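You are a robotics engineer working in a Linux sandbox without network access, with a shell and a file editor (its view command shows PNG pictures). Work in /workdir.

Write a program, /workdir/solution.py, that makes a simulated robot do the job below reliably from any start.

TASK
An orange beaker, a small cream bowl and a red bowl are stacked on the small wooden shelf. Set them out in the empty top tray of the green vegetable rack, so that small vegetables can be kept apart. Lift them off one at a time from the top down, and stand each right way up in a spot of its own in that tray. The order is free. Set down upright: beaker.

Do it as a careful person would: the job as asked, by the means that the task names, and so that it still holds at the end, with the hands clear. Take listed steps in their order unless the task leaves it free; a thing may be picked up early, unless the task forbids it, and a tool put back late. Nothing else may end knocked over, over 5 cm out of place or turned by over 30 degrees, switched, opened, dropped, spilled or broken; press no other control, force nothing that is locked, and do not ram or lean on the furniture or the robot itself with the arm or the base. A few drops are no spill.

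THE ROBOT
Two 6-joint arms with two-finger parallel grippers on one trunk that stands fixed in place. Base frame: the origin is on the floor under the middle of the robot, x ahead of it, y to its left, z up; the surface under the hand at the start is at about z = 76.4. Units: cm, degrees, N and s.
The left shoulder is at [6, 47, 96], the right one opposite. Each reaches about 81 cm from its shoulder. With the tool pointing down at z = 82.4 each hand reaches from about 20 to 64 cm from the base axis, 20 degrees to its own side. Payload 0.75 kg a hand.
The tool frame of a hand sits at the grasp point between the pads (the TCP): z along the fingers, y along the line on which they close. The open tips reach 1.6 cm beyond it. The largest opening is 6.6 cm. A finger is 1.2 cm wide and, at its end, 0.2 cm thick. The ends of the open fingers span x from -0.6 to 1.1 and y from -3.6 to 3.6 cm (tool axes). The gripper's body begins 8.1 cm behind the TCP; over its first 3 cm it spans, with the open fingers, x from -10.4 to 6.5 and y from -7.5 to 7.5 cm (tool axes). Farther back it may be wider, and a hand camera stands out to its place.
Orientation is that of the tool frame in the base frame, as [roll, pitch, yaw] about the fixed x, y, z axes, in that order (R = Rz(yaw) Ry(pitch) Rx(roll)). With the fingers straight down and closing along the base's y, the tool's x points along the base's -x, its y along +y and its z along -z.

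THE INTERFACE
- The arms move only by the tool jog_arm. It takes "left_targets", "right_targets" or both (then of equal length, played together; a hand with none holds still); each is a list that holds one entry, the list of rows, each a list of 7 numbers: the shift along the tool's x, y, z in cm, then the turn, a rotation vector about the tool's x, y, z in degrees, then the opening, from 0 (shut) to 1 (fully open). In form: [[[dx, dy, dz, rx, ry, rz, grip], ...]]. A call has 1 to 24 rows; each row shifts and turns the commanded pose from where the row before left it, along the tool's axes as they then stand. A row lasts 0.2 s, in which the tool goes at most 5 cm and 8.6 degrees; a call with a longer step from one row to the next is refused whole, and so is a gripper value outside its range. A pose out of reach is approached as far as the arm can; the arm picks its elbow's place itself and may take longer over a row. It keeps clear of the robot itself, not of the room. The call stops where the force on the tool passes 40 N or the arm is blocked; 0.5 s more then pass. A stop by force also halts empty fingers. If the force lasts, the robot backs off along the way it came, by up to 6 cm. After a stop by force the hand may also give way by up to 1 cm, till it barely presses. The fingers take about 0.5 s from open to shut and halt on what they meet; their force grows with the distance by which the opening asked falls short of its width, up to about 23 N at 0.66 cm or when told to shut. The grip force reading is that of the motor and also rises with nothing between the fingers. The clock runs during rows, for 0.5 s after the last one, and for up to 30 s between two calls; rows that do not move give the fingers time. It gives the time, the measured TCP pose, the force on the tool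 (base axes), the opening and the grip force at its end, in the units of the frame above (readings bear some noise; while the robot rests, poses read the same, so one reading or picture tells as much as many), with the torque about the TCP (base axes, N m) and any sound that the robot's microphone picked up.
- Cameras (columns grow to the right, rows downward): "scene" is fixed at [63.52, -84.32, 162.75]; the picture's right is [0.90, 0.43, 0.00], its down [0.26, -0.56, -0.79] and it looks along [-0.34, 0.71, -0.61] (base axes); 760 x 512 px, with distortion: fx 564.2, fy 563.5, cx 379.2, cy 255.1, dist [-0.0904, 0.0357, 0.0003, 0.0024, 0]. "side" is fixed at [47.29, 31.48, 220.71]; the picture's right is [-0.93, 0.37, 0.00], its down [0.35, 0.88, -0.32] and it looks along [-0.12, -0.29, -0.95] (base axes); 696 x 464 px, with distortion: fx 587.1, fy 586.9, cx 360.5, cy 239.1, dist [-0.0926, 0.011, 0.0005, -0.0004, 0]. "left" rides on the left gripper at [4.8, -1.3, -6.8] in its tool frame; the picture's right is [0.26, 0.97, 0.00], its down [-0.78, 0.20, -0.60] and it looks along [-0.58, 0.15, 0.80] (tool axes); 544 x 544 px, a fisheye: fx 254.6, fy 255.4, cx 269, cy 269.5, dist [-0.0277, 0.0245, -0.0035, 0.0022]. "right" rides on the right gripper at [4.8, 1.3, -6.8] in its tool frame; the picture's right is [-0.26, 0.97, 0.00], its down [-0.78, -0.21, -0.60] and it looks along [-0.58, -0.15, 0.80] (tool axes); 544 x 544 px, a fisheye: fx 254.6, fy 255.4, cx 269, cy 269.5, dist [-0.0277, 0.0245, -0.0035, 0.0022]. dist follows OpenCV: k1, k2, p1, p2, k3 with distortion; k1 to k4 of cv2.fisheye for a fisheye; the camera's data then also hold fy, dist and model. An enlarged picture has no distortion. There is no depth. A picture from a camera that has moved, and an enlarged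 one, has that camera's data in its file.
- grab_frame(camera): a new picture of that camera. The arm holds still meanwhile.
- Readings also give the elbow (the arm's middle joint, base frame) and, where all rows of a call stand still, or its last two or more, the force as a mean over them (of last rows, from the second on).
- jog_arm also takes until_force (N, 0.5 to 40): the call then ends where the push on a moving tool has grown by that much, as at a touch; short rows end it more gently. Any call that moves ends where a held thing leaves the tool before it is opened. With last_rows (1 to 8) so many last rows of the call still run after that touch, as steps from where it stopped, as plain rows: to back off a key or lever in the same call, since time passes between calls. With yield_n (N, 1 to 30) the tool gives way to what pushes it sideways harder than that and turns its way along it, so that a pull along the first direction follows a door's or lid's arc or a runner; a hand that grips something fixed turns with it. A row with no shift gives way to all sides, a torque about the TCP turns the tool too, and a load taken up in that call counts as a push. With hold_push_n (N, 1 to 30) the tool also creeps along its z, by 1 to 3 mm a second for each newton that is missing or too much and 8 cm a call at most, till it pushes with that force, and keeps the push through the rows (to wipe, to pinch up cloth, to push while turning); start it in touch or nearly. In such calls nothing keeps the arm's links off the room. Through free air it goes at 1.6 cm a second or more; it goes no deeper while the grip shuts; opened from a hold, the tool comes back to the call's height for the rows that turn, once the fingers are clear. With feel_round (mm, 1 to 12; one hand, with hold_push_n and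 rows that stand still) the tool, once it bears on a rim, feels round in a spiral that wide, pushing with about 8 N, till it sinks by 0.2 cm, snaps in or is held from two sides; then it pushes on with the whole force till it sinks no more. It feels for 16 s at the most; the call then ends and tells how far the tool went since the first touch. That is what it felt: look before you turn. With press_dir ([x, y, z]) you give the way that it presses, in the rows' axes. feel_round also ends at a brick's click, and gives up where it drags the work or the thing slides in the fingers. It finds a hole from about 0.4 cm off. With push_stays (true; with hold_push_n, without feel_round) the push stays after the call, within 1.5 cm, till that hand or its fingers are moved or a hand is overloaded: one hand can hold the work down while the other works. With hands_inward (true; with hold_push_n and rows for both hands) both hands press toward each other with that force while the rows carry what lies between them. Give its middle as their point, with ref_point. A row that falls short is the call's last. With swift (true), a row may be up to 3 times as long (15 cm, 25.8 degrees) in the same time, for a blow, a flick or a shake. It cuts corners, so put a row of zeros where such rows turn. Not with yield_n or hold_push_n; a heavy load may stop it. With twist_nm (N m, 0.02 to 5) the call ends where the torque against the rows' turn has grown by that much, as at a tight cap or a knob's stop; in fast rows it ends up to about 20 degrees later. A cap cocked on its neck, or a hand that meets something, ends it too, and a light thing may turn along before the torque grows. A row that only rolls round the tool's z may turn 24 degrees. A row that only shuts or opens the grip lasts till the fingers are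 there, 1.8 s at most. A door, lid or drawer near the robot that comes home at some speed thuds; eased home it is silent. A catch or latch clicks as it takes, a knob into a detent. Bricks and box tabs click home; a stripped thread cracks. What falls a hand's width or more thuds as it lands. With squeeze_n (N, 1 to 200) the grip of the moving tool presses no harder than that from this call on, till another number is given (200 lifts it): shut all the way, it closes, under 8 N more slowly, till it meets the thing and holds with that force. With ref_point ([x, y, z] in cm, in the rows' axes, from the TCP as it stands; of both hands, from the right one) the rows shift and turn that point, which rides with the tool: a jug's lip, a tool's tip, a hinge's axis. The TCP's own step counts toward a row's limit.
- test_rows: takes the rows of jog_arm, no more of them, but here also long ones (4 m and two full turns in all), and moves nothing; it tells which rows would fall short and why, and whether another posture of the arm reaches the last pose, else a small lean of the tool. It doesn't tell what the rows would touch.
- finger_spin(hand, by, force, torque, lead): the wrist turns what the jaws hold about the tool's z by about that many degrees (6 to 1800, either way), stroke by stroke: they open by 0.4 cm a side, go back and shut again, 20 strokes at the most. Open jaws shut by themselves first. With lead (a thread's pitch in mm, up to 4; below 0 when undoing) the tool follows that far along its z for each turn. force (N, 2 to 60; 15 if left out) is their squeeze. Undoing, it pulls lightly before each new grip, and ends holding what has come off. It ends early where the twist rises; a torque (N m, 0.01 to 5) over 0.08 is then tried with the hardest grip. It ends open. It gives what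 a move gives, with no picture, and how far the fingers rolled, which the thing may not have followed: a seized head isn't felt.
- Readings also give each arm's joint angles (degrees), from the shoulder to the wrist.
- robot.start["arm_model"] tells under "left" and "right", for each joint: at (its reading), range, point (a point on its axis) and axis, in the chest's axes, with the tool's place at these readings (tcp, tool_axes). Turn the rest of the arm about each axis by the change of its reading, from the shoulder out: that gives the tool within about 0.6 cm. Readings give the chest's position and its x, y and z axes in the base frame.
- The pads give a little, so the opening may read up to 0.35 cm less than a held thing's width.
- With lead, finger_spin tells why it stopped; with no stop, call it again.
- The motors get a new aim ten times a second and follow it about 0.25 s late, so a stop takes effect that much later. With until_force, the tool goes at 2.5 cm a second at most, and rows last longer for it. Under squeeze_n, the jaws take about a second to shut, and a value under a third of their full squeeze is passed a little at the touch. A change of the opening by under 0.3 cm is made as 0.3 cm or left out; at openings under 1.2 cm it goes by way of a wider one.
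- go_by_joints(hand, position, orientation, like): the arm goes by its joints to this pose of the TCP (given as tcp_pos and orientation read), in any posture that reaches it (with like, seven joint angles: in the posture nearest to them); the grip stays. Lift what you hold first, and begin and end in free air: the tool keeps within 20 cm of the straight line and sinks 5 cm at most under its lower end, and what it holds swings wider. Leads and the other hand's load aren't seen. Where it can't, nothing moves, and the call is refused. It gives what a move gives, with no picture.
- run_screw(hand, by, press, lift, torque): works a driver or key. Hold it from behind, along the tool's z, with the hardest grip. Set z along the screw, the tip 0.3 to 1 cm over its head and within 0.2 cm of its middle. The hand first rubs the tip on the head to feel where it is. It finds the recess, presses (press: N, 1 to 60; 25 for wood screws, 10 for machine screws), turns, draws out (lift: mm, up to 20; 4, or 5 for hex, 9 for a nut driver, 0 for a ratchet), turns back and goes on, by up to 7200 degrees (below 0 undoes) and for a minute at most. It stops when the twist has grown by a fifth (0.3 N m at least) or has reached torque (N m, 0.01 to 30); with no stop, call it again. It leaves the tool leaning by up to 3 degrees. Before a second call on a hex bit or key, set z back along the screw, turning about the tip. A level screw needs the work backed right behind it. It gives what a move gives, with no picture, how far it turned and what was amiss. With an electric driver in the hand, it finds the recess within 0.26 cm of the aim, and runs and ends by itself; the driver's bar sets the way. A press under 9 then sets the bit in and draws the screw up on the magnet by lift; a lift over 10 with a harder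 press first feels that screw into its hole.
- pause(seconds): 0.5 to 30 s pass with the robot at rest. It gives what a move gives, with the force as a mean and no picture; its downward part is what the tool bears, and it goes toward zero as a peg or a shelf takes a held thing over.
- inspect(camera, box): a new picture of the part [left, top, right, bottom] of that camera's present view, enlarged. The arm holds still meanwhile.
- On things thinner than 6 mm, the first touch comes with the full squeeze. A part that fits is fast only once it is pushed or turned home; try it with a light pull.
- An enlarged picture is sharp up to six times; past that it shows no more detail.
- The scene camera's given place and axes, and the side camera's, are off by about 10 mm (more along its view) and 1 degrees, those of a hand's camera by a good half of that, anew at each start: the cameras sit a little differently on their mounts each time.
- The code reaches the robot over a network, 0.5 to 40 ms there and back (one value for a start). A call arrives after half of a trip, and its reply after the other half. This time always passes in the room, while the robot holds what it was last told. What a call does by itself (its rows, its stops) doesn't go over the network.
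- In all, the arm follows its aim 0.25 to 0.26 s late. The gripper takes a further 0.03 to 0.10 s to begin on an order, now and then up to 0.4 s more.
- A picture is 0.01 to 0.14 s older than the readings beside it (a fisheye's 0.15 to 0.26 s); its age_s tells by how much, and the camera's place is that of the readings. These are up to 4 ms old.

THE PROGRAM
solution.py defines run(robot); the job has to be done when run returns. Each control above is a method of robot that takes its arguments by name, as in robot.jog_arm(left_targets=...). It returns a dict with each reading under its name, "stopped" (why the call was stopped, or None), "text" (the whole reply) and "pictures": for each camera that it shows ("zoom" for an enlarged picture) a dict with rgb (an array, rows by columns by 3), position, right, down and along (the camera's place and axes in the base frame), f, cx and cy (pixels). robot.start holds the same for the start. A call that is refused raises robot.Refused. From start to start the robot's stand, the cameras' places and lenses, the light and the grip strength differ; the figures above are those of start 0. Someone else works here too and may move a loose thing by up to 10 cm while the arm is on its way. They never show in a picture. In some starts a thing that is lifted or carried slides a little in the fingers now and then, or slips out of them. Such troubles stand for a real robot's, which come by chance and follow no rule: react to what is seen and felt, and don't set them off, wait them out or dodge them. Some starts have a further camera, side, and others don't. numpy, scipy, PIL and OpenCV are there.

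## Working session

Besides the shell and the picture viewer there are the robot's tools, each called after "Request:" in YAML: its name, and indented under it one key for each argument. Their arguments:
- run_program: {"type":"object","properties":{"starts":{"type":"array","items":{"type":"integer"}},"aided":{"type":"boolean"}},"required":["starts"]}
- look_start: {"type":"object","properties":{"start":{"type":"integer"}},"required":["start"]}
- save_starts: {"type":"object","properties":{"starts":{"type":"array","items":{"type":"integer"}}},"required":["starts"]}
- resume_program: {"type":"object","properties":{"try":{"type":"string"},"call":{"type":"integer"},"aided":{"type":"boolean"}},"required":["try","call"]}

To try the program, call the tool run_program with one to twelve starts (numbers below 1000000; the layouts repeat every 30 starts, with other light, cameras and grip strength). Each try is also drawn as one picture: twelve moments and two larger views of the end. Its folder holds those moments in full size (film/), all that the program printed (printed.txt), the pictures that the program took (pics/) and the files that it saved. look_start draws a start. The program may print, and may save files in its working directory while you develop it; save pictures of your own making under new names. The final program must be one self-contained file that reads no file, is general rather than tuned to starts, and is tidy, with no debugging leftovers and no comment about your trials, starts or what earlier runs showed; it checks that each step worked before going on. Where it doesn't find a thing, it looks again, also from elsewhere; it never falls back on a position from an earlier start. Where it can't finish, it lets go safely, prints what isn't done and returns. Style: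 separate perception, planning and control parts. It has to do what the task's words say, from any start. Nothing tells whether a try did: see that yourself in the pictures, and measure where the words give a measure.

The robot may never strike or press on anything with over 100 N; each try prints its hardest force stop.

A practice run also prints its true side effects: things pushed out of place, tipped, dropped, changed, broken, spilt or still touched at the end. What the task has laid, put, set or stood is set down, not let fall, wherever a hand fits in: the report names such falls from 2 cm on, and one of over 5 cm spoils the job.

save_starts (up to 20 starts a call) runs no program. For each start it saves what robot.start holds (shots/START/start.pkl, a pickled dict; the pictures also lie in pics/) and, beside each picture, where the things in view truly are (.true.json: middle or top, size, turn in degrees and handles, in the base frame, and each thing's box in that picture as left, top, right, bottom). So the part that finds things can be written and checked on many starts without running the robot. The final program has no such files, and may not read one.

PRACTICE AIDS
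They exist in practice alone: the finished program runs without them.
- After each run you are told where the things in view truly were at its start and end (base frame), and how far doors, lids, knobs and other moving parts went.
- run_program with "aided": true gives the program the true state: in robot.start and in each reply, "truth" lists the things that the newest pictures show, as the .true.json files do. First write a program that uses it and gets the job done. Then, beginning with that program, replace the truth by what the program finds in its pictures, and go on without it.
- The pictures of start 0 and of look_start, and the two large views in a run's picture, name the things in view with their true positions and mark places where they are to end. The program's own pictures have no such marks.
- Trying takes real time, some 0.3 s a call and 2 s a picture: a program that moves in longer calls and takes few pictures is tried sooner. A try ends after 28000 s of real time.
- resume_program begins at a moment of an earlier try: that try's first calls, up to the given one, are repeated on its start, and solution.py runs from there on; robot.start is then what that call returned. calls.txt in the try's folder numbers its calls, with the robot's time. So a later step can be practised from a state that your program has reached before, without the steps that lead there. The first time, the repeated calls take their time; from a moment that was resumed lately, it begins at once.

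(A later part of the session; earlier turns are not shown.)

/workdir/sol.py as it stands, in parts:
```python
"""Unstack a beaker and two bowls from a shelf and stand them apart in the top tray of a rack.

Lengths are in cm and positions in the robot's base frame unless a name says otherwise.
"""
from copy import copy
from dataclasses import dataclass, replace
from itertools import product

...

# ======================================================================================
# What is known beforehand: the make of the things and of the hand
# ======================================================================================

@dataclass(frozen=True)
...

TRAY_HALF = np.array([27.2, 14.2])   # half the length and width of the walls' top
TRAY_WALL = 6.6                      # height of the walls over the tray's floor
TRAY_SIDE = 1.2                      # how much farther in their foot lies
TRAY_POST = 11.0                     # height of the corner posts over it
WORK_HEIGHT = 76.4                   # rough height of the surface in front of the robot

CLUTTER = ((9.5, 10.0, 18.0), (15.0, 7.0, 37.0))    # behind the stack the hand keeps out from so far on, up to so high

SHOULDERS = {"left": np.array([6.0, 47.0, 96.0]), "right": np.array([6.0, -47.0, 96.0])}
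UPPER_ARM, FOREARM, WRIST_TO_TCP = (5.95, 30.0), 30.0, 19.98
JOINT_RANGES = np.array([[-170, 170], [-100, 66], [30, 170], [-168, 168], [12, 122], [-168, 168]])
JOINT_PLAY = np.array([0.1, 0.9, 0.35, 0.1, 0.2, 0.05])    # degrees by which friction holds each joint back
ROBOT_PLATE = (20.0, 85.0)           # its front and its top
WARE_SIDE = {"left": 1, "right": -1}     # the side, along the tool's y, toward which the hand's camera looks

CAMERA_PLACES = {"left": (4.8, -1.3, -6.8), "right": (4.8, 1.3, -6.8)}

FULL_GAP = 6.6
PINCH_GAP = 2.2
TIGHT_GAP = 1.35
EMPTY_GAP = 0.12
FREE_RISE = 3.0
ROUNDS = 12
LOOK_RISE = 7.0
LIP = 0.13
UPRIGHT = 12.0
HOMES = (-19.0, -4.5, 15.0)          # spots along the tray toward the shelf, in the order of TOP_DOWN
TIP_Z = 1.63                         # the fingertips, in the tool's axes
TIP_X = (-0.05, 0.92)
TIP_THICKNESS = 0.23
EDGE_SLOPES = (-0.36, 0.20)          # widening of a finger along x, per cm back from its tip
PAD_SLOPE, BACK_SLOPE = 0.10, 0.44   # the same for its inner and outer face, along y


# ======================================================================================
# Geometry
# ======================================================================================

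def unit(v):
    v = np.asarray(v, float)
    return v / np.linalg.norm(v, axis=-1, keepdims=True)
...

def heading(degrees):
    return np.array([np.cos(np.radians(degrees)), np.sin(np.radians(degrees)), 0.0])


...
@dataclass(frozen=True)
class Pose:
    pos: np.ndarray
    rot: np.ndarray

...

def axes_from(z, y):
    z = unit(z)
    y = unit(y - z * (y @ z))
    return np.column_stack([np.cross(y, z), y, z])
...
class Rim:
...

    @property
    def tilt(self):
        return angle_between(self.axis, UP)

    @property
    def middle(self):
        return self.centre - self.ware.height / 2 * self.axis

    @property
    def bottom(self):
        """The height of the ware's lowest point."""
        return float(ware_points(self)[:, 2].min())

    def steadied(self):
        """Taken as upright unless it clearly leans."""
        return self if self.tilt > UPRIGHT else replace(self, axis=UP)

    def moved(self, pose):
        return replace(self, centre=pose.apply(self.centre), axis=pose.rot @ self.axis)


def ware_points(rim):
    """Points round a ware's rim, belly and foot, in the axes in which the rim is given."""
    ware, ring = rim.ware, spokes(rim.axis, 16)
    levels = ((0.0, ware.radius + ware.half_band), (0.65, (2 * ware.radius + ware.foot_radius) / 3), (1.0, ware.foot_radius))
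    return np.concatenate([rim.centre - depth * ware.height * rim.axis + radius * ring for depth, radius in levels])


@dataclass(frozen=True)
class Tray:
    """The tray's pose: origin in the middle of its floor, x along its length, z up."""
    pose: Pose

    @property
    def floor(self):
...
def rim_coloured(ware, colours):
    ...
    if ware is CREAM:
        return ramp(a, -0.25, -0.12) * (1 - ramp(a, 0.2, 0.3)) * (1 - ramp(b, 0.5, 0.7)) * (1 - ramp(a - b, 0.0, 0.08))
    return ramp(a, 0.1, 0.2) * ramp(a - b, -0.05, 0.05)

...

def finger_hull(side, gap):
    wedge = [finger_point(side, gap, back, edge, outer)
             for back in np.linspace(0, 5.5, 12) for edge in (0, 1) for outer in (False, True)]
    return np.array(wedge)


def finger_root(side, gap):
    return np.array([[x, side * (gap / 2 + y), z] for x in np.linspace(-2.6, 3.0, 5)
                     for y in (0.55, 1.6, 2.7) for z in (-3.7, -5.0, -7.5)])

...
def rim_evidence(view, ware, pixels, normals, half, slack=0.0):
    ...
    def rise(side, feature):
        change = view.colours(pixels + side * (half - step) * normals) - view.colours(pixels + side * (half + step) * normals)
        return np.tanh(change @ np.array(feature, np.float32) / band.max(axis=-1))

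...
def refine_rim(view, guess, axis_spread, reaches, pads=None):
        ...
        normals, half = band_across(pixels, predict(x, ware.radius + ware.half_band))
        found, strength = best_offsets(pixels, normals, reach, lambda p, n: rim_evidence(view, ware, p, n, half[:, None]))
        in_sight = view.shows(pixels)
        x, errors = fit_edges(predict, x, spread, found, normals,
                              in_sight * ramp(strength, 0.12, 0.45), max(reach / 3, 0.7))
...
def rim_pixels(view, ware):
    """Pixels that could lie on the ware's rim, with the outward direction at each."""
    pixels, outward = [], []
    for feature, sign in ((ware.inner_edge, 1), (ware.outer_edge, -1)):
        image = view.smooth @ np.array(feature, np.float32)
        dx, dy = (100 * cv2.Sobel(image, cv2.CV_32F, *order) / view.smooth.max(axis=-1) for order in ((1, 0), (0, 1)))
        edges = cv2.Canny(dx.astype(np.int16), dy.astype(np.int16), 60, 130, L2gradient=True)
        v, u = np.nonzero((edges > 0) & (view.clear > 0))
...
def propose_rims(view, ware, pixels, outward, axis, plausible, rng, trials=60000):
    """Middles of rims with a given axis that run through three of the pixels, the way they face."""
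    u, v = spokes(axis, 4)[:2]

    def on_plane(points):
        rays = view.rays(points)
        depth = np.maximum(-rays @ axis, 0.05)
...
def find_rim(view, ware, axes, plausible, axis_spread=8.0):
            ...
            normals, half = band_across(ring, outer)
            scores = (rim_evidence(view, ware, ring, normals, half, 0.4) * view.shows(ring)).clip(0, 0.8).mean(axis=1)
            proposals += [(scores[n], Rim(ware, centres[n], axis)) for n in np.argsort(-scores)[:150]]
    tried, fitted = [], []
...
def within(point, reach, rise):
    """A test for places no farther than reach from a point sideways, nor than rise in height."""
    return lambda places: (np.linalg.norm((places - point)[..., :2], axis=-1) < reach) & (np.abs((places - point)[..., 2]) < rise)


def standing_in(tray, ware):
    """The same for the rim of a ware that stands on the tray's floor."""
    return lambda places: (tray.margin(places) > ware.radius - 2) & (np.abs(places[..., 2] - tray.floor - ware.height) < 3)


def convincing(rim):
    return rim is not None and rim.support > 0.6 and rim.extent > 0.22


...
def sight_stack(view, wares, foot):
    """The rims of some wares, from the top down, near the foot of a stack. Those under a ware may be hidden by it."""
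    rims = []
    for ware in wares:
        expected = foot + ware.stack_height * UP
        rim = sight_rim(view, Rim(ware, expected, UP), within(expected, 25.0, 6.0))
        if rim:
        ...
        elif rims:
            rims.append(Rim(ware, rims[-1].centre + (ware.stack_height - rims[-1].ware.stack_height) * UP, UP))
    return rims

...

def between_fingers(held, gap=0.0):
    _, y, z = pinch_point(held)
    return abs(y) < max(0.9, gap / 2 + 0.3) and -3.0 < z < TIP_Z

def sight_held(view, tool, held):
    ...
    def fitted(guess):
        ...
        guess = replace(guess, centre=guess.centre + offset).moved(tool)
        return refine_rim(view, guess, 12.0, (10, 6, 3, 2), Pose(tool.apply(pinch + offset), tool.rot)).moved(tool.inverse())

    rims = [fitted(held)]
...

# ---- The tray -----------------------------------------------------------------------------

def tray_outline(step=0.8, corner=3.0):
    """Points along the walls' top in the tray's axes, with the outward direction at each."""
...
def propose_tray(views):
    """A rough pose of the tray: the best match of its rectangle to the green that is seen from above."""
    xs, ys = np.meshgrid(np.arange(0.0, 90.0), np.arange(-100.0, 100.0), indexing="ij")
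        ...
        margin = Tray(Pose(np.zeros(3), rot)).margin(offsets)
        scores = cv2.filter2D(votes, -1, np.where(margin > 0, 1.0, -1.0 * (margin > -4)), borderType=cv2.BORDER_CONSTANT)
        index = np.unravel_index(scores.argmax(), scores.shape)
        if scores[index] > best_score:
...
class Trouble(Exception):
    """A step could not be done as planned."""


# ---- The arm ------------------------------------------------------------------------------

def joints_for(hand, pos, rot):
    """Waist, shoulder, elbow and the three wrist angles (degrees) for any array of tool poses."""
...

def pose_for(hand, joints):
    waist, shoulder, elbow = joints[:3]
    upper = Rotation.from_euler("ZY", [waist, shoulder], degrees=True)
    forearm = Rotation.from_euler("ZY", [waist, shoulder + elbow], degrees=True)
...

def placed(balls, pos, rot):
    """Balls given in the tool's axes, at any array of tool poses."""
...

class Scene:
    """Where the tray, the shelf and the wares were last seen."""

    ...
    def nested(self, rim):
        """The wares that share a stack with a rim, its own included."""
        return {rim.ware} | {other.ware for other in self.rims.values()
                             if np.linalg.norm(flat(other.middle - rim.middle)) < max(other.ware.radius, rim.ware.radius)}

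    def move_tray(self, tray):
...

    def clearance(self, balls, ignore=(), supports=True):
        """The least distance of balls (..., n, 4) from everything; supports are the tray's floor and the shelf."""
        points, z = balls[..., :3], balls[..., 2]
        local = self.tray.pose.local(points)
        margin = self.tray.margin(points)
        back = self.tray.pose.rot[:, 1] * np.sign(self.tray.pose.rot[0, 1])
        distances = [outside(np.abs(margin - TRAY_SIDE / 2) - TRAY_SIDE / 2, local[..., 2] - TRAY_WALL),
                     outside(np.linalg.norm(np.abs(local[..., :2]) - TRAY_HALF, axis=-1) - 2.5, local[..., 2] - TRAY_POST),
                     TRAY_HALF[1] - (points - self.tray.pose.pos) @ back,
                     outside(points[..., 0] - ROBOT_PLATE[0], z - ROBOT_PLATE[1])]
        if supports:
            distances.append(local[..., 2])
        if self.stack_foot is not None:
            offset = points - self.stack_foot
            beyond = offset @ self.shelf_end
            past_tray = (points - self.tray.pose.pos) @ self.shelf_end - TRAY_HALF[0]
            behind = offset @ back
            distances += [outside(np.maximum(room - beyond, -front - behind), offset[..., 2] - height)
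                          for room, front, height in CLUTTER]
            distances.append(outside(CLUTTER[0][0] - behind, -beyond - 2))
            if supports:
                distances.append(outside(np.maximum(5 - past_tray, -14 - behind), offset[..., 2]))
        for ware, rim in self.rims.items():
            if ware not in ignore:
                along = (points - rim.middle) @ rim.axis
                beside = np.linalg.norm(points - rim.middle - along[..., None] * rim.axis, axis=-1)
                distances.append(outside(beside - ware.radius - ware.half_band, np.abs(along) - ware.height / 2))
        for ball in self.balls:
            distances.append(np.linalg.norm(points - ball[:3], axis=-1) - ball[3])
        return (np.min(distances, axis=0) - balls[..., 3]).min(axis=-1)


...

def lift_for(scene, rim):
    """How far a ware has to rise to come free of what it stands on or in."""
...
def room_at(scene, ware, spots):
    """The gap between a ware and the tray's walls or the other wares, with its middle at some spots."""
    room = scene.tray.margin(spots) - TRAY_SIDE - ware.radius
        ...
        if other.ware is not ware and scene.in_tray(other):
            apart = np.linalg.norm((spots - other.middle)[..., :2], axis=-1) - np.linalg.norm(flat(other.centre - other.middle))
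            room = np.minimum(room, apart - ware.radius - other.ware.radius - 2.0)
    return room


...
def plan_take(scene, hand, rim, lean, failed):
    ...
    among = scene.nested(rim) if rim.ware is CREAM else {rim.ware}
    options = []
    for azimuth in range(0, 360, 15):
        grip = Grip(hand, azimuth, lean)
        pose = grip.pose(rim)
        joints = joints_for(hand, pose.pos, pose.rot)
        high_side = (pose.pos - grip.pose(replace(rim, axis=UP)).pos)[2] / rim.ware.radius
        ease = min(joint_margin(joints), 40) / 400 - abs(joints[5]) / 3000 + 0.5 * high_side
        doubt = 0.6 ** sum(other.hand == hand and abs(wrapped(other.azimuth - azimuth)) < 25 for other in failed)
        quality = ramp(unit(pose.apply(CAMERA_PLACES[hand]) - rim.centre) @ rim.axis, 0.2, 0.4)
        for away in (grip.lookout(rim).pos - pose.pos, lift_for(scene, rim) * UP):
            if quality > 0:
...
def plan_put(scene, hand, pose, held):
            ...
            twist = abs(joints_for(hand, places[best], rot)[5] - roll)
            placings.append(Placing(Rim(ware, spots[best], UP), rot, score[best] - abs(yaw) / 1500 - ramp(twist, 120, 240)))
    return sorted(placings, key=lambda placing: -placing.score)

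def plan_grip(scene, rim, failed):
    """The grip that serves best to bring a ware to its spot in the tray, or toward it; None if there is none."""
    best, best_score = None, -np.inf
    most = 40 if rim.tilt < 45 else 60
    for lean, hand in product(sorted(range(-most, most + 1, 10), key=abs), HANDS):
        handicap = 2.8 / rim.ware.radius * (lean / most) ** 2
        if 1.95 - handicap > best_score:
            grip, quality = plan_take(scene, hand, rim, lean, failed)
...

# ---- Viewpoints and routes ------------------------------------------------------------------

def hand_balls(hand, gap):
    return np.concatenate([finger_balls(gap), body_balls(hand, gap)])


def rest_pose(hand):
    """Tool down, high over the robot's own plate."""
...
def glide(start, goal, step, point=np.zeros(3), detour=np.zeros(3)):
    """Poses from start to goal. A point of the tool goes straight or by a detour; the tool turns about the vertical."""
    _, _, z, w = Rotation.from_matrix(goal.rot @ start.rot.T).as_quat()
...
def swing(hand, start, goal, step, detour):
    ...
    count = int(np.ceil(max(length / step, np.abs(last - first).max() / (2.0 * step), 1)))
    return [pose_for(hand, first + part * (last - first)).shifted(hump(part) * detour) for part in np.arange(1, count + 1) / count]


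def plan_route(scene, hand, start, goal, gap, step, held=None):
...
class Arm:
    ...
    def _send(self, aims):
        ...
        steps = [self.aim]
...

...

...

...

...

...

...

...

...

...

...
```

```bash
cd /workdir && rm -rf src_bak4 && cp -r src src_bak4 && python3 - <<'E'
import re
def sub(f,pairs):
    p='src/'+f;s=open(p).read()
    for a,b in pairs:
        assert s.count(a)==1,(f,s.count(a),a)
        s=s.replace(a,b)
    open(p,'w').write(s)

s=open('src/00_head.py').read()
a=s.index('TRAY_HALF = ');b=s.index('\n\n# ======================================================================================\n# Geometry')
s=s[:a]+'''TRAY_HALF = np.array([27.2, 14.2])   # half the length and width of the walls' top
TRAY_WALL = 6.6                      # height of the walls over the tray's floor
TRAY_SIDE = 1.2                      # how much farther in their foot lies
TRAY_POST = 11.0                     # height of the corner posts over it
WORK_HEIGHT = 76.4                   # rough height of the surface in front of the robot

SHOULDERS = {"left": np.array([6.0, 47.0, 96.0]), "right": np.array([6.0, -47.0, 96.0])}
UPPER_ARM, FOREARM, WRIST_TO_TCP = (5.95, 30.0), 30.0, 19.98
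JOINT_RANGES = np.array([[-170, 170], [-100, 66], [30, 170], [-168, 168], [12, 122], [-168, 168]])
JOINT_PLAY = np.array([0.1, 0.9, 0.35, 0.1, 0.2, 0.05])    # degrees by which friction holds each joint back
ROBOT_PLATE = (20.0, 85.0)           # the front and the top of the plate that the arms stand on

CAMERA_PLACES = {"left": (4.8, -1.3, -6.8), "right": (4.8, 1.3, -6.8)}    # in the tool's axes
WARE_SIDE = {"left": 1, "right": -1}    # the side, along the tool's y, toward which the hand's camera looks
TIP_Z = 1.63                         # the fingertips, in the tool's axes
TIP_X = (-0.05, 0.92)
TIP_THICKNESS = 0.23
EDGE_SLOPES = (-0.36, 0.20)          # widening of a finger along x, per cm back from its tip
PAD_SLOPE, BACK_SLOPE = 0.10, 0.44   # the same for its inner and outer face, along y
LIP = 0.13                           # how far a pinched rim's band lies outward of the pads' middle


# ======================================================================================
# Settings
# ======================================================================================

FULL_GAP = 6.6                       # openings of the fingers: fully open,
PINCH_GAP = 2.2                      # to go over a rim,
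TIGHT_GAP = 1.35                     # to go in between two nested bowls,
EMPTY_GAP = 0.12                     # and below which nothing is held
LOOK_RISE = 7.0                      # from how far over a grip the hand has its close look
FREE_RISE = 3.0                      # how high a ware is held over what it is taken from or put on
UPRIGHT = 12.0                       # degrees of seen tilt up to which a ware counts as upright
HOMES = (-19.0, -4.5, 15.0)          # spots from the tray's middle toward the shelf, in the order of TOP_DOWN
ROUNDS = 12                          # how often the job may look round and go on

# Parts of the shelf that are left to other things. Each begins so far beyond the stack, seen from the rack,
# reaches so far in front of it, and rises so high.
KEEP_OUT = ((9.5, 10.0, 18.0), (15.0, 7.0, 37.0))
'''+s[b:]
open('src/00_head.py','w').write(s)
sub('00_head.py',[
('''"""Unstack a beaker and two bowls from a shelf and stand them apart in the top tray of a rack.

Lengths''','''"""Unstack a beaker and two bowls from a shelf and stand them apart in the top tray of a rack.

Perception fits the tray's outline and the vessels' rims to the pictures of the hand cameras. Planning picks a hand,
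a pinch on the wall, a free spot and a route. Control moves the arms. The job ties these together and checks each
step. Where one hand can't bring a vessel to its spot, it stands it in the tray and the other moves it on.

Lengths'''),
('# What is known beforehand: the make of the things and of the hand','# What is known beforehand: the make of the things and of the robot'),
('''    levels = ((0.0, ware.radius + ware.half_band), (0.65, (2 * ware.radius + ware.foot_radius) / 3), (1.0, ware.foot_radius))
''','''    belly = (2 * ware.radius + ware.foot_radius) / 3
    levels = ((0.0, ware.radius + ware.half_band), (0.65, belly), (1.0, ware.foot_radius))
'''),
('''def heading(degrees):
''','''def heading(degrees):
    """The horizontal direction at an angle from the x axis; bearing is its inverse."""
'''),
('''class Pose:
    pos''','''class Pose:
    """A position and a rotation matrix."""
    pos'''),
('''def axes_from(z, y):
''','''def axes_from(z, y):
    """The rotation with a given z axis whose y axis lies nearest to a given direction."""
'''),
])
sub('10_perception.py',[
('''        return ramp(a, -0.25, -0.12) * (1 - ramp(a, 0.2, 0.3)) * (1 - ramp(b, 0.5, 0.7)) * (1 - ramp(a - b, 0.0, 0.08))
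''','''        pale = ramp(a, -0.25, -0.12) * (1 - ramp(a, 0.2, 0.3)) * (1 - ramp(b, 0.5, 0.7))
        return pale * (1 - ramp(a - b, 0.0, 0.08))
'''),
('''def finger_hull(side, gap):
    wedge = [finger_point(side, gap, back, edge, outer)
             for back in np.linspace(0, 5.5, 12) for edge in (0, 1) for outer in (False, True)]
    return np.array(wedge)


def finger_root(side, gap):
''','''def finger_hull(side, gap):
    """Points round the wedge of a finger."""
    return np.array([finger_point(side, gap, back, edge, outer)
                     for back in np.linspace(0, 5.5, 12) for edge in (0, 1) for outer in (False, True)])


def finger_root(side, gap):
    """Points round the block behind it."""
'''),
('''        change = view.colours(pixels + side * (half - step) * normals) - view.colours(pixels + side * (half + step) * normals)
        return np.tanh(change @''','''        on, off = (view.colours(pixels + side * reach * normals) for reach in (half - step, half + step))
        return np.tanh((on - off) @'''),
('''        found, strength = best_offsets(pixels, normals, reach, lambda p, n: rim_evidence(view, ware, p, n, half[:, None]))
''','''        found, strength = best_offsets(pixels, normals, reach,
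                                       lambda p, n: rim_evidence(view, ware, p, n, half[:, None]))
'''),
('''        dx, dy = (100 * cv2.Sobel(image, cv2.CV_32F, *order) / view.smooth.max(axis=-1) for order in ((1, 0), (0, 1)))
''','''        dx, dy = (100 * cv2.Sobel(image, cv2.CV_32F, *order) / light for order in ((1, 0), (0, 1)))
'''),
('''    pixels, outward = [], []
    for feature, sign''','''    light = view.smooth.max(axis=-1)
    pixels, outward = [], []
    for feature, sign'''),
('''    """Middles of rims with a given axis that run through three of the pixels, the way they face."""
''','''    """Middles of rims with a given axis that run through three of the pixels, the way they face.

    The pixels are cast on a plane across the axis, where a rim is a circle; points on it are complex numbers.
    """
'''),
('''            scores = (rim_evidence(view, ware, ring, normals, half, 0.4) * view.shows(ring)).clip(0, 0.8).mean(axis=1)
''','''            evidence = rim_evidence(view, ware, ring, normals, half, 0.4) * view.shows(ring)
            scores = evidence.clip(0, 0.8).mean(axis=1)
'''),
('''    return lambda places: (np.linalg.norm((places - point)[..., :2], axis=-1) < reach) & (np.abs((places - point)[..., 2]) < rise)
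''','''    def test(places):
        offsets = places - point
        return (np.linalg.norm(offsets[..., :2], axis=-1) < reach) & (np.abs(offsets[..., 2]) < rise)

    return test
'''),
('''    return lambda places: (tray.margin(places) > ware.radius - 2) & (np.abs(places[..., 2] - tray.floor - ware.height) < 3)
''','''    def test(places):
        return (tray.margin(places) > ware.radius - 2) & (np.abs(places[..., 2] - tray.floor - ware.height) < 3)

    return test
'''),
('''def convincing(rim):
''','''def convincing(rim):
    """Whether enough of a rim shows to count as a sighting."""
'''),
('''    """The rims of some wares, from the top down, near the foot of a stack. Those under a ware may be hidden by it."""
''','''    """The rims of some wares, from the top down, near the foot of a stack.

    One that doesn't show under a ware that does is taken to be hidden by it.
    """
'''),
('''            rims.append(Rim(ware, rims[-1].centre + (ware.stack_height - rims[-1].ware.stack_height) * UP, UP))
''','''            above = rims[-1]
            rims.append(Rim(ware, above.centre + (ware.stack_height - above.ware.stack_height) * UP, UP))
'''),
('''def between_fingers(held, gap=0.0):
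''','''def between_fingers(held, gap=0.0):
    """Whether a rim, given in the tool's axes, lies where fingers that stand so far open can pinch it."""
'''),
('''        return refine_rim(view, guess, 12.0, (10, 6, 3, 2), Pose(tool.apply(pinch + offset), tool.rot)).moved(tool.inverse())
''','''        pads = Pose(tool.apply(pinch + offset), tool.rot)
        return refine_rim(view, guess, 12.0, (10, 6, 3, 2), pads).moved(tool.inverse())
'''),
])
sub('12_tray.py',[
('''
# ---- The tray ---''','''

# ---- The tray ---'''),
('''        scores = cv2.filter2D(votes, -1, np.where(margin > 0, 1.0, -1.0 * (margin > -4)), borderType=cv2.BORDER_CONSTANT)
''','''        template = np.where(margin > 0, 1.0, -1.0 * (margin > -4))
        scores = cv2.filter2D(votes, -1, template, borderType=cv2.BORDER_CONSTANT)
'''),
('''    """A rough pose of the tray: the best match of its rectangle to the green that is seen from above."""''',
 '''    """A rough pose of the tray, or None: the best match of its rectangle to the green that is seen from above."""'''),
])
sub('20_planning.py',[
('''
# ======================================================================================
# Planning''','''

# ======================================================================================
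# Planning'''),
('''def pose_for(hand, joints):
''','''def pose_for(hand, joints):
    """The tool's pose at some joint angles."""
'''),
('''        return {rim.ware} | {other.ware for other in self.rims.values()
                             if np.linalg.norm(flat(other.middle - rim.middle)) < max(other.ware.radius, rim.ware.radius)}
''','''        return {rim.ware} | {ware for ware, other in self.rims.items()
                             if np.linalg.norm(flat(other.middle - rim.middle)) < max(ware.radius, rim.ware.radius)}
'''),
('''    def clearance(self, balls, ignore=(), supports=True):
        """The least distance of balls (..., n, 4) from everything; supports are the tray's floor and the shelf."""
        points, z = balls[..., :3], balls[..., 2]
        local = self.tray.pose.local(points)
        margin = self.tray.margin(points)
        back = self.tray.pose.rot[:, 1] * np.sign(self.tray.pose.rot[0, 1])
        distances = [outside(np.abs(margin - TRAY_SIDE / 2) - TRAY_SIDE / 2, local[..., 2] - TRAY_WALL),
                     outside(np.linalg.norm(np.abs(local[..., :2]) - TRAY_HALF, axis=-1) - 2.5, local[..., 2] - TRAY_POST),
                     TRAY_HALF[1] - (points - self.tray.pose.pos) @ back,
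                     outside(points[..., 0] - ROBOT_PLATE[0], z - ROBOT_PLATE[1])]
        if supports:
            distances.append(local[..., 2])
        if self.stack_foot is not None:
            offset = points - self.stack_foot
            beyond = offset @ self.shelf_end
            past_tray = (points - self.tray.pose.pos) @ self.shelf_end - TRAY_HALF[0]
            behind = offset @ back
            distances += [outside(np.maximum(room - beyond, -front - behind), offset[..., 2] - height)
                          for room, front, height in CLUTTER]
            distances.append(outside(CLUTTER[0][0] - behind, -beyond - 2))
            if supports:
                distances.append(outside(np.maximum(5 - past_tray, -14 - behind), offset[..., 2]))
        for ware, rim in self.rims.items():
            if ware not in ignore:
                along = (points - rim.middle) @ rim.axis
                beside = np.linalg.norm(points - rim.middle - along[..., None] * rim.axis, axis=-1)
                distances.append(outside(beside - ware.radius - ware.half_band, np.abs(along) - ware.height / 2))
        for ball in self.balls:
            distances.append(np.linalg.norm(points - ball[:3], axis=-1) - ball[3])
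        return (np.min(distances, axis=0) - balls[..., 3]).min(axis=-1)
''','''    @property
    def backward(self):
        """The horizontal direction across the tray, away from the robot."""
        return self.tray.pose.rot[:, 1] * np.sign(self.tray.pose.rot[0, 1])

    def _from_rack(self, points):
        """Distances from the tray's floor, its walls, its posts and whatever is behind it."""
        local = self.tray.pose.local(points)
        height = local[..., 2]
        return [height,
                outside(np.abs(self.tray.margin(points) - TRAY_SIDE / 2) - TRAY_SIDE / 2, height - TRAY_WALL),
                outside(np.linalg.norm(np.abs(local[..., :2]) - TRAY_HALF, axis=-1) - 2.5, height - TRAY_POST),
                TRAY_HALF[1] - (points - self.tray.pose.pos) @ self.backward]

    def _from_shelf(self, points):
        """Distances from the shelf's board and from its parts behind and beyond the stack."""
        offset = points - self.stack_foot
        beyond, behind, height = offset @ self.shelf_end, offset @ self.backward, offset[..., 2]
        past_tray = (points - self.tray.pose.pos) @ self.shelf_end - TRAY_HALF[0]
        return [outside(np.maximum(5 - past_tray, -14 - behind), height),
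                outside(KEEP_OUT[0][0] - behind, -beyond - 2),
                *(outside(np.maximum(room - beyond, -front - behind), height - top) for room, front, top in KEEP_OUT)]

    def clearance(self, balls, ignore=()):
        """The least distance of balls (..., n, 4) from everything but some wares."""
        points = balls[..., :3]
        distances = [outside(points[..., 0] - ROBOT_PLATE[0], points[..., 2] - ROBOT_PLATE[1])]
        distances += self._from_rack(points)
        if self.stack_foot is not None:
            distances += self._from_shelf(points)
        distances += [from_ware(rim, points) for ware, rim in self.rims.items() if ware not in ignore]
        distances += [np.linalg.norm(points - ball[:3], axis=-1) - ball[3] for ball in self.balls]
        return (np.min(distances, axis=0) - balls[..., 3]).min(axis=-1)
'''),
('''class Scene:
''','''def from_ware(rim, points):
    """Distances from the cylinder round a ware."""
    along = (points - rim.middle) @ rim.axis
    beside = np.linalg.norm(points - rim.middle - along[..., None] * rim.axis, axis=-1)
    return outside(beside - rim.ware.radius - rim.ware.half_band, np.abs(along) - rim.ware.height / 2)


class Scene:
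'''),
('''def placed(balls, pos, rot):''','''def hand_balls(hand, gap):
    return np.concatenate([finger_balls(gap), body_balls(hand, gap)])


def placed(balls, pos, rot):'''),
('''# ---- Viewpoints and routes ------------------------------------------------------------------

def hand_balls(hand, gap):
    return np.concatenate([finger_balls(gap), body_balls(hand, gap)])


''','''# ---- Viewpoints and routes ------------------------------------------------------------------

'''),
('''            apart = np.linalg.norm((spots - other.middle)[..., :2], axis=-1) - np.linalg.norm(flat(other.centre - other.middle))
            room = np.minimum(room, apart - ware.radius - other.ware.radius - 2.0)
''','''            apart = np.linalg.norm((spots - other.middle)[..., :2], axis=-1)
            overhang = np.linalg.norm(flat(other.centre - other.middle))
            room = np.minimum(room, apart - overhang - ware.radius - other.ware.radius - 2.0)
'''),
('''    """The gap between a ware and the tray's walls or the other wares, with its middle at some spots."""''',
 '''    """The room that a ware has to spare toward the tray's walls and the other wares, with its middle at some spots."""'''),
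('''            placings.append(Placing(Rim(ware, spots[best], UP), rot, score[best] - abs(yaw) / 1500 - ramp(twist, 120, 240)))
''','''            effort = abs(yaw) / 1500 + ramp(twist, 120, 240)
            placings.append(Placing(Rim(ware, spots[best], UP), rot, score[best] - effort))
'''),
('''    """The grip that serves best to bring a ware to its spot in the tray, or toward it; None if there is none."""
''','''    """The grip that serves best to bring a ware to its spot in the tray, or toward it; None if there is none.

    A grip's score is the sum of how well it takes and how well it puts, less a handicap for leaning.
    Grips that can't come up to the best so far are not worked out.
    """
'''),
('''    options = []
    for lean in (0, 15, 30, 45):
        for side in (0, -45, 45, -90, 90, -135, 135) if lean else (0,):
            back = np.cos(np.radians(lean)) * UP + np.sin(np.radians(lean)) * heading(bearing(SHOULDERS[hand] - target) + side)
            for roll in range(0, 360, 30):
                pose = Pose(target + distance * back, axes_from(-back, heading(roll)))
                joints = joints_for(hand, pose.pos, pose.rot)
                if joint_margin(joints) > 3 and scene.clearance(placed(hand_balls(hand, FULL_GAP), pose.pos, pose.rot)) > 3:
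                    options.append((lean + abs(side) / 10 + present.distance(pose)[1] / 6, pose))
''','''    balls, toward_arm = hand_balls(hand, FULL_GAP), bearing(SHOULDERS[hand] - target)
    options = []
    for lean, side in [(0, 0), *product((15, 30, 45), (0, -45, 45, -90, 90, -135, 135))]:
        back = np.cos(np.radians(lean)) * UP + np.sin(np.radians(lean)) * heading(toward_arm + side)
        for roll in range(0, 360, 30):
            pose = Pose(target + distance * back, axes_from(-back, heading(roll)))
            joints = joints_for(hand, pose.pos, pose.rot)
            if joint_margin(joints) > 3 and scene.clearance(placed(balls, pose.pos, pose.rot)) > 3:
                options.append((lean + abs(side) / 10 + present.distance(pose)[1] / 6, pose))
'''),
('''    """Poses from start to goal. A point of the tool goes straight or by a detour; the tool turns about the vertical."""''',
 '''    """Poses from start to goal: a point of the tool goes straight or by a detour, the tool turns about the vertical."""'''),
('''    return [pose_for(hand, first + part * (last - first)).shifted(hump(part) * detour) for part in np.arange(1, count + 1) / count]
''','''    return [pose_for(hand, first + part * (last - first)).shifted(hump(part) * detour)
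            for part in np.arange(1, count + 1) / count]
'''),
])
sub('30_control.py',[
('''
# ======================================================================================
# Control''','''

# ======================================================================================
# Control'''),
('''        rows = np.array([[*c.pos, *np.degrees(turn_vector(c.rot)), self.opening / FULL_GAP] for c in changes]).tolist()
''','''        rows = [np.r_[c.pos, np.degrees(turn_vector(c.rot)), self.opening / FULL_GAP].tolist() for c in changes]
'''),
('''        """Plays aims as rows, one every 0.2 s."""''','''        """Plays aims as rows, with further rows between those that lie too far apart."""'''),
('''        """Brings the TCP onto a point close by; small errors sideways are left to the wrist, which has the least play."""''',
 '''        """Brings the TCP onto a point close by. Small errors sideways are left to the wrist, which has least play."""'''),
('''        """Lowers the hand step by step till its load bears. Returns how far above an expected height the TCP is then.
''','''        """Lowers the hand step by step till its load stands. Returns how far over an expected height the TCP is then.
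'''),
('''    def look(self):
''','''    def look(self):
        """A new view from the hand's camera."""
'''),
])
sub('40_job.py',[
('''
# ======================================================================================
# The job''','''

# ======================================================================================
# The job'''),
('''        self.scene = None
        self.load = None
        self.failed = {ware: [] for ware in TOP_DOWN}
        self.tidied = {ware: 0 for ware in TOP_DOWN}
''','''        self.scene = None
        self.stack_found = False
        self.load = None
        self.failed = {ware: [] for ware in TOP_DOWN}    # grips that didn't get hold of each
        self.tidied = {ware: 0 for ware in TOP_DOWN}     # how often the keeper has put each
'''),
('''        """The arm that watches the tray."""''','''        """The arm nearer to the tray: it watches the tray and reaches its far end."""'''),
('''    def route(self, arm, goal, gap):
''','''    def route(self, arm, goal, gap):
        """A way for a hand and its load past everything, the other hand included; None if there is none."""
'''),
('''        scene = self.scene
        for scene.stack_foot in shelf_guesses(scene.tray):
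            self.search(scene.stack_foot)
            if RED in scene.rims:
                scene.stack_foot = scene.rims[RED].centre - RED.height * UP
                return
        scene.stack_foot = None
        raise''','''        """Looks for the stack off one end of the rack, then off the other."""
        scene = self.scene
        for guess in shelf_guesses(scene.tray):
            scene.stack_foot = guess
            self.search(guess)
            if RED in scene.rims:
                scene.stack_foot, self.stack_found = scene.rims[RED].centre - RED.height * UP, True
                return
        scene.stack_foot = shelf_guesses(scene.tray)[0]
        raise'''),
('''        if scene.stack_foot is None:
            self.find_stack()
        for ground in (scene.stack_foot, *scene.tray.pose.pos + np.outer([13.0, -13.0], scene.shelf_end)):
''','''        if not self.stack_found:
            self.find_stack()
        tray_halves = [scene.tray.pose.pos + side * TRAY_HALF[0] / 2 * scene.shelf_end for side in (1, -1)]
        for ground in [scene.stack_foot] + tray_halves:
'''),
('''        for ware in self.unseen():
            raise Trouble(f"the {ware.name} is not in sight")
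''','''        if self.unseen():
            raise Trouble(f"not in sight: {names(self.unseen())}")
'''),
('''class Job:
''','''def names(wares):
    return ", ".join(ware.name for ware in wares)


class Job:
'''),
('''        undone = ", ".join(ware.name for ware in self.undone())
        print(f"Not done: not seen standing apart in the tray: {undone}." if undone else "Done.")
''','''        if self.undone():
            print(f"Not done. Not seen standing upright and apart in the tray: {names(self.undone())}.")
        else:
            print("Done.")
'''),
('''        """Does a step and returns its result; None after a trouble."""
        try:
            return step()
        except (Trouble, self.robot.Refused) as trouble:
            print(f"Trouble: {trouble}")
''','''        """Does a step and returns its result. No error may leave a hand holding on, so any gives None."""
        try:
            return step()
        except Exception as error:
            print(f"{type(error).__name__}: {error}")
'''),
('''        if self.scene and self.scene.stack_foot is not None:
            self.attempt(self.clear_hands)
''','''        if self.scene and not self.load:
            self.attempt(self.clear_hands)
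'''),
('''                scene.rims[other] = replace(scene.rims[other], centre=scene.rims[other].centre + rim.centre - guess.centre)
''','''                scene.rims[other] = scene.rims[other].moved(Pose(rim.centre - guess.centre, np.eye(3)))
'''),
])
E
sh build.sh && awk 'length>120{print FILENAME": "FNR": "length}' src/*.py; python3 -m pyflakes sol.py 2>&1 | head; grep -n "supports\|CLUTTER" sol.py t16.py; sed -n '/def take/,/def lift/p' src/40_job.py
```

```text
src/20_planning.py: 421: 121
python3.13: No module named pyflakes
    def take(self, ware, grip):
        scene, arm = self.scene, self.arms[grip.hand]
        planned = scene.rims[ware].steadied()
        gap, inward = (TIGHT_GAP, 0.2) if ware is CREAM and RED in scene.nested(planned) else (PINCH_GAP, 0.0)

        def watch():
            rim = self.sight(arm, ware, 14.0)
            if rim is None:
                raise Trouble(f"the {ware.name} is not where it was")
            if np.linalg.norm(flat(rim.centre - planned.centre)) > 3.0:
                self.failed[ware].pop()
                raise Trouble(f"the {ware.name} has been moved")
            return rim

        self.park(self.other(arm))
        self.failed[ware].append(grip)
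        self.go(arm, grip.lookout(planned), gap)
        arm.move(grip.pose(watch(), ware.bite + 1.3, inward))
        for _ in range(5):
            rim = watch()
            hover = grip.pose(rim, ware.bite + 1.3, inward).pos
            near = np.linalg.norm(hover - arm.pose.pos) < 0.7
            arm.settle(hover)
            if near:
                break
        else:
            raise Trouble(f"the fingers don't come over the {ware.name}'s rim")
        entry = grip.pose(rim, ware.bite - 0.5, inward).pos
        arm.move(Pose(entry, arm.pose.rot), 0.5)
        arm.settle(entry)
        arm.move(Pose(grip.pose(rim, 0.0, inward).pos, arm.pose.rot), 0.5, free=False)
        rim = self.sight(arm, ware, 14.0) or rim
        held = rim.moved(arm.pose.inverse())
        if not between_fingers(held, gap):
            raise Trouble(f"the {ware.name}'s rim is not between the fingers")
        shallow = (arm.pose.pos - grip.pose(rim).pos) @ rim.axis
        if shallow > 0.2:
            arm.nudge(-min(shallow, 1.0) * rim.axis)
            held = rim.moved(arm.pose.inverse())
        arm.set_gap(0.0)
        self.load = Load(arm, held, Placing(rim.steadied(), arm.pose.rot))
        self.check_load()
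        self.failed[ware].pop()

    def lift(self):
```

```bash
cd /workdir && python3 - <<'E'
def sub(f,pairs):
    p='src/'+f;s=open(p).read()
    for a,b in pairs:
        assert s.count(a)==1,(f,s.count(a),a)
        s=s.replace(a,b)
    open(p,'w').write(s)
sub('20_planning.py',[
('''    """A step could not be done as planned."""
''','''    """A step could not be done as planned."""


class Moved(Trouble):
    """A ware has been moved since a step was planned."""
'''),
('''def lift_for(scene, rim):''','''def entry_for(scene, rim):
    """How far the fingers open to go down over a rim, and how far off it they keep toward the ware's middle."""
    return (TIGHT_GAP, 0.2) if rim.ware is CREAM and RED in scene.nested(rim) else (PINCH_GAP, 0.0)


def lift_for(scene, rim):'''),
('''    """Poses from start to goal: a point of the tool goes straight or by a detour, the tool turns about the vertical."""''',
 '''    """Poses from start to goal: a point of the tool goes straight or by a detour, and turns are about the vertical."""'''),
])
s=open('src/40_job.py').read()
a=s.index('    def take(self, ware, grip):');b=s.index('    def lift(self):')
s=s[:a]+'''    def watch(self, arm, planned):
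        """Sees afresh a ware that a hand is on its way to. It must still be where its grip was planned."""
        rim = self.sight(arm, planned.ware, 14.0)
        if rim is None:
            raise Trouble(f"the {planned.ware.name} is not where it was")
        if np.linalg.norm(flat(rim.centre - planned.centre)) > 3.0:
            raise Moved(f"the {planned.ware.name} is no longer where its grip was planned")
        return rim

    def approach(self, grip, planned):
        """Brings the open fingers over a ware's rim, guided by the camera. Returns the rim as last seen."""
        arm, rise = self.arms[grip.hand], planned.ware.bite + 1.3
        gap, inward = entry_for(self.scene, planned)
        self.go(arm, grip.lookout(planned), gap)
        arm.move(grip.pose(self.watch(arm, planned), rise, inward))
        for _ in range(5):
            rim = self.watch(arm, planned)
            hover = grip.pose(rim, rise, inward).pos
            near = np.linalg.norm(hover - arm.pose.pos) < 0.7
            arm.settle(hover)
            if near:
                return rim
        raise Trouble(f"the fingers don't come over the {planned.ware.name}'s rim")

    def pinch(self, grip, rim):
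        """Lowers the fingers astride the wall, shuts them and checks that they hold it."""
        arm, ware = self.arms[grip.hand], rim.ware
        gap, inward = entry_for(self.scene, rim)
        entry = grip.pose(rim, ware.bite - 0.5, inward).pos
        arm.move(Pose(entry, arm.pose.rot), 0.5)
        arm.settle(entry)
        arm.move(Pose(grip.pose(rim, 0.0, inward).pos, arm.pose.rot), 0.5, free=False)
        rim = self.sight(arm, ware, 14.0) or rim
        if not between_fingers(rim.moved(arm.pose.inverse()), gap):
            raise Trouble(f"the {ware.name}'s rim is not between the fingers")
        shallow = (arm.pose.pos - grip.pose(rim).pos) @ rim.axis
        if shallow > 0.2:
            arm.nudge(-min(shallow, 1.0) * rim.axis)
        held = rim.moved(arm.pose.inverse())
        arm.set_gap(0.0)
        self.load = Load(arm, held, Placing(rim.steadied(), arm.pose.rot))
        self.check_load()

    def take(self, ware, grip):
        """Gets hold of a ware. A grip that fails on a ware that stays put is remembered."""
        self.park(self.other(self.arms[grip.hand]))
        try:
            self.pinch(grip, self.approach(grip, self.scene.rims[ware].steadied()))
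        except Trouble as trouble:
            if not isinstance(trouble, Moved):
                self.failed[ware].append(grip)
            raise

'''+s[b:]
open('src/40_job.py','w').write(s)
E
sh build.sh && awk 'length>120{print FILENAME": "FNR": "length}' src/*.py; python3 - <<'E'
import ast,builtins,re
src=open('/workdir/sol.py').read();t=ast.parse(src)
defs=[n.name for n in ast.walk(t) if isinstance(n,(ast.FunctionDef,ast.ClassDef))]+[x.id for n in t.body if isinstance(n,ast.Assign) for tg in n.targets for x in ast.walk(tg) if isinstance(x,ast.Name)]
print('unused',[d for d in defs if len(re.findall(r'\b'+d+r'\b',src))<2])
stored={n.id for n in ast.walk(t) if isinstance(n,ast.Name) and isinstance(n.ctx,ast.Store)}|{a.arg for a in ast.walk(t) if isinstance(a,ast.arg)}|set(defs)|set(dir(builtins))|{'np','cv2','Rotation','copy','dataclass','replace','product','error','trouble'}
print('undefined',{n.id for n in ast.walk(t) if isinstance(n,ast.Name) and n.id not in stored})
E
time OMP_NUM_THREADS=1 python3 t16.py 30 | tail -5
python3 q.py "[dict(ware='beaker',nth=2,rise=4,tilt=60,dir=0),dict(ware='beaker',nth=2,rise=4,tilt=-55,dir=90),dict(ware='beaker',nth=1,rise=8,tilt=55,dir=0)]"
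```

```text
src/20_planning.py: 430: 121
unused ['__matmul__']
undefined set()
13 ('ok', ['bea l az150 l20 -> [-6.  19.5] s0.47 t1.1', 'bea r az210 l0 -> [ -0.  -19.5] s0.98 t2.0', 'cre r az285 l-30 -> [ 0.  -4.5] s0.92 t1.8', 'red r az270 l-20 -> [ 0. 15.] s0.98 t1.4'])
18 ('ok', ['bea l az225 l-10 -> [-4.5 19.5] s0.63 t0.9', 'bea r az180 l0 -> [ -0.  -19.5] s0.98 t1.8', 'cre l az210 l-10 -> [ 0. 18.] s0.42 t1.1', 'cre r az210 l0 -> [ 0.  -4.5] s1.00 t1.0', 'red l az210 l10 -> [ 0.  13.5] s0.64 t0.9'])
23 ('ok', ['bea l az225 l0 -> [-6.  19.5] s0.65 t1.1', 'bea r az210 l0 -> [ -0.  -19.5] s0.98 t1.9', 'cre l az210 l0 -> [ 0. 15.] s0.69 t0.9', 'cre r az195 l0 -> [ 0.  -4.5] s1.00 t0.9', 'red l az210 l0 -> [ 1.5 15. ] s0.92 t0.5'])
30 of 30
real	2m25.066s
user	4m10.663s
sys	0m9.015s
```

```bash
cd /workdir && sed -i 's|    """Poses from start to goal: a point of the tool goes straight or by a detour, and turns are about the vertical."""|    """Poses from start to goal. A point of the tool goes straight or by a detour; turns go about the vertical."""|' src/20_planning.py && sh build.sh && awk 'length>120' sol.py | wc -l; head -3 solution.py
```

```text
1
"""practice only: opens the fingers during a lift to exercise the recovery"""
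import sys,os; sys.path.insert(0,'/workdir')
import harness,sol,json,numpy as np
```

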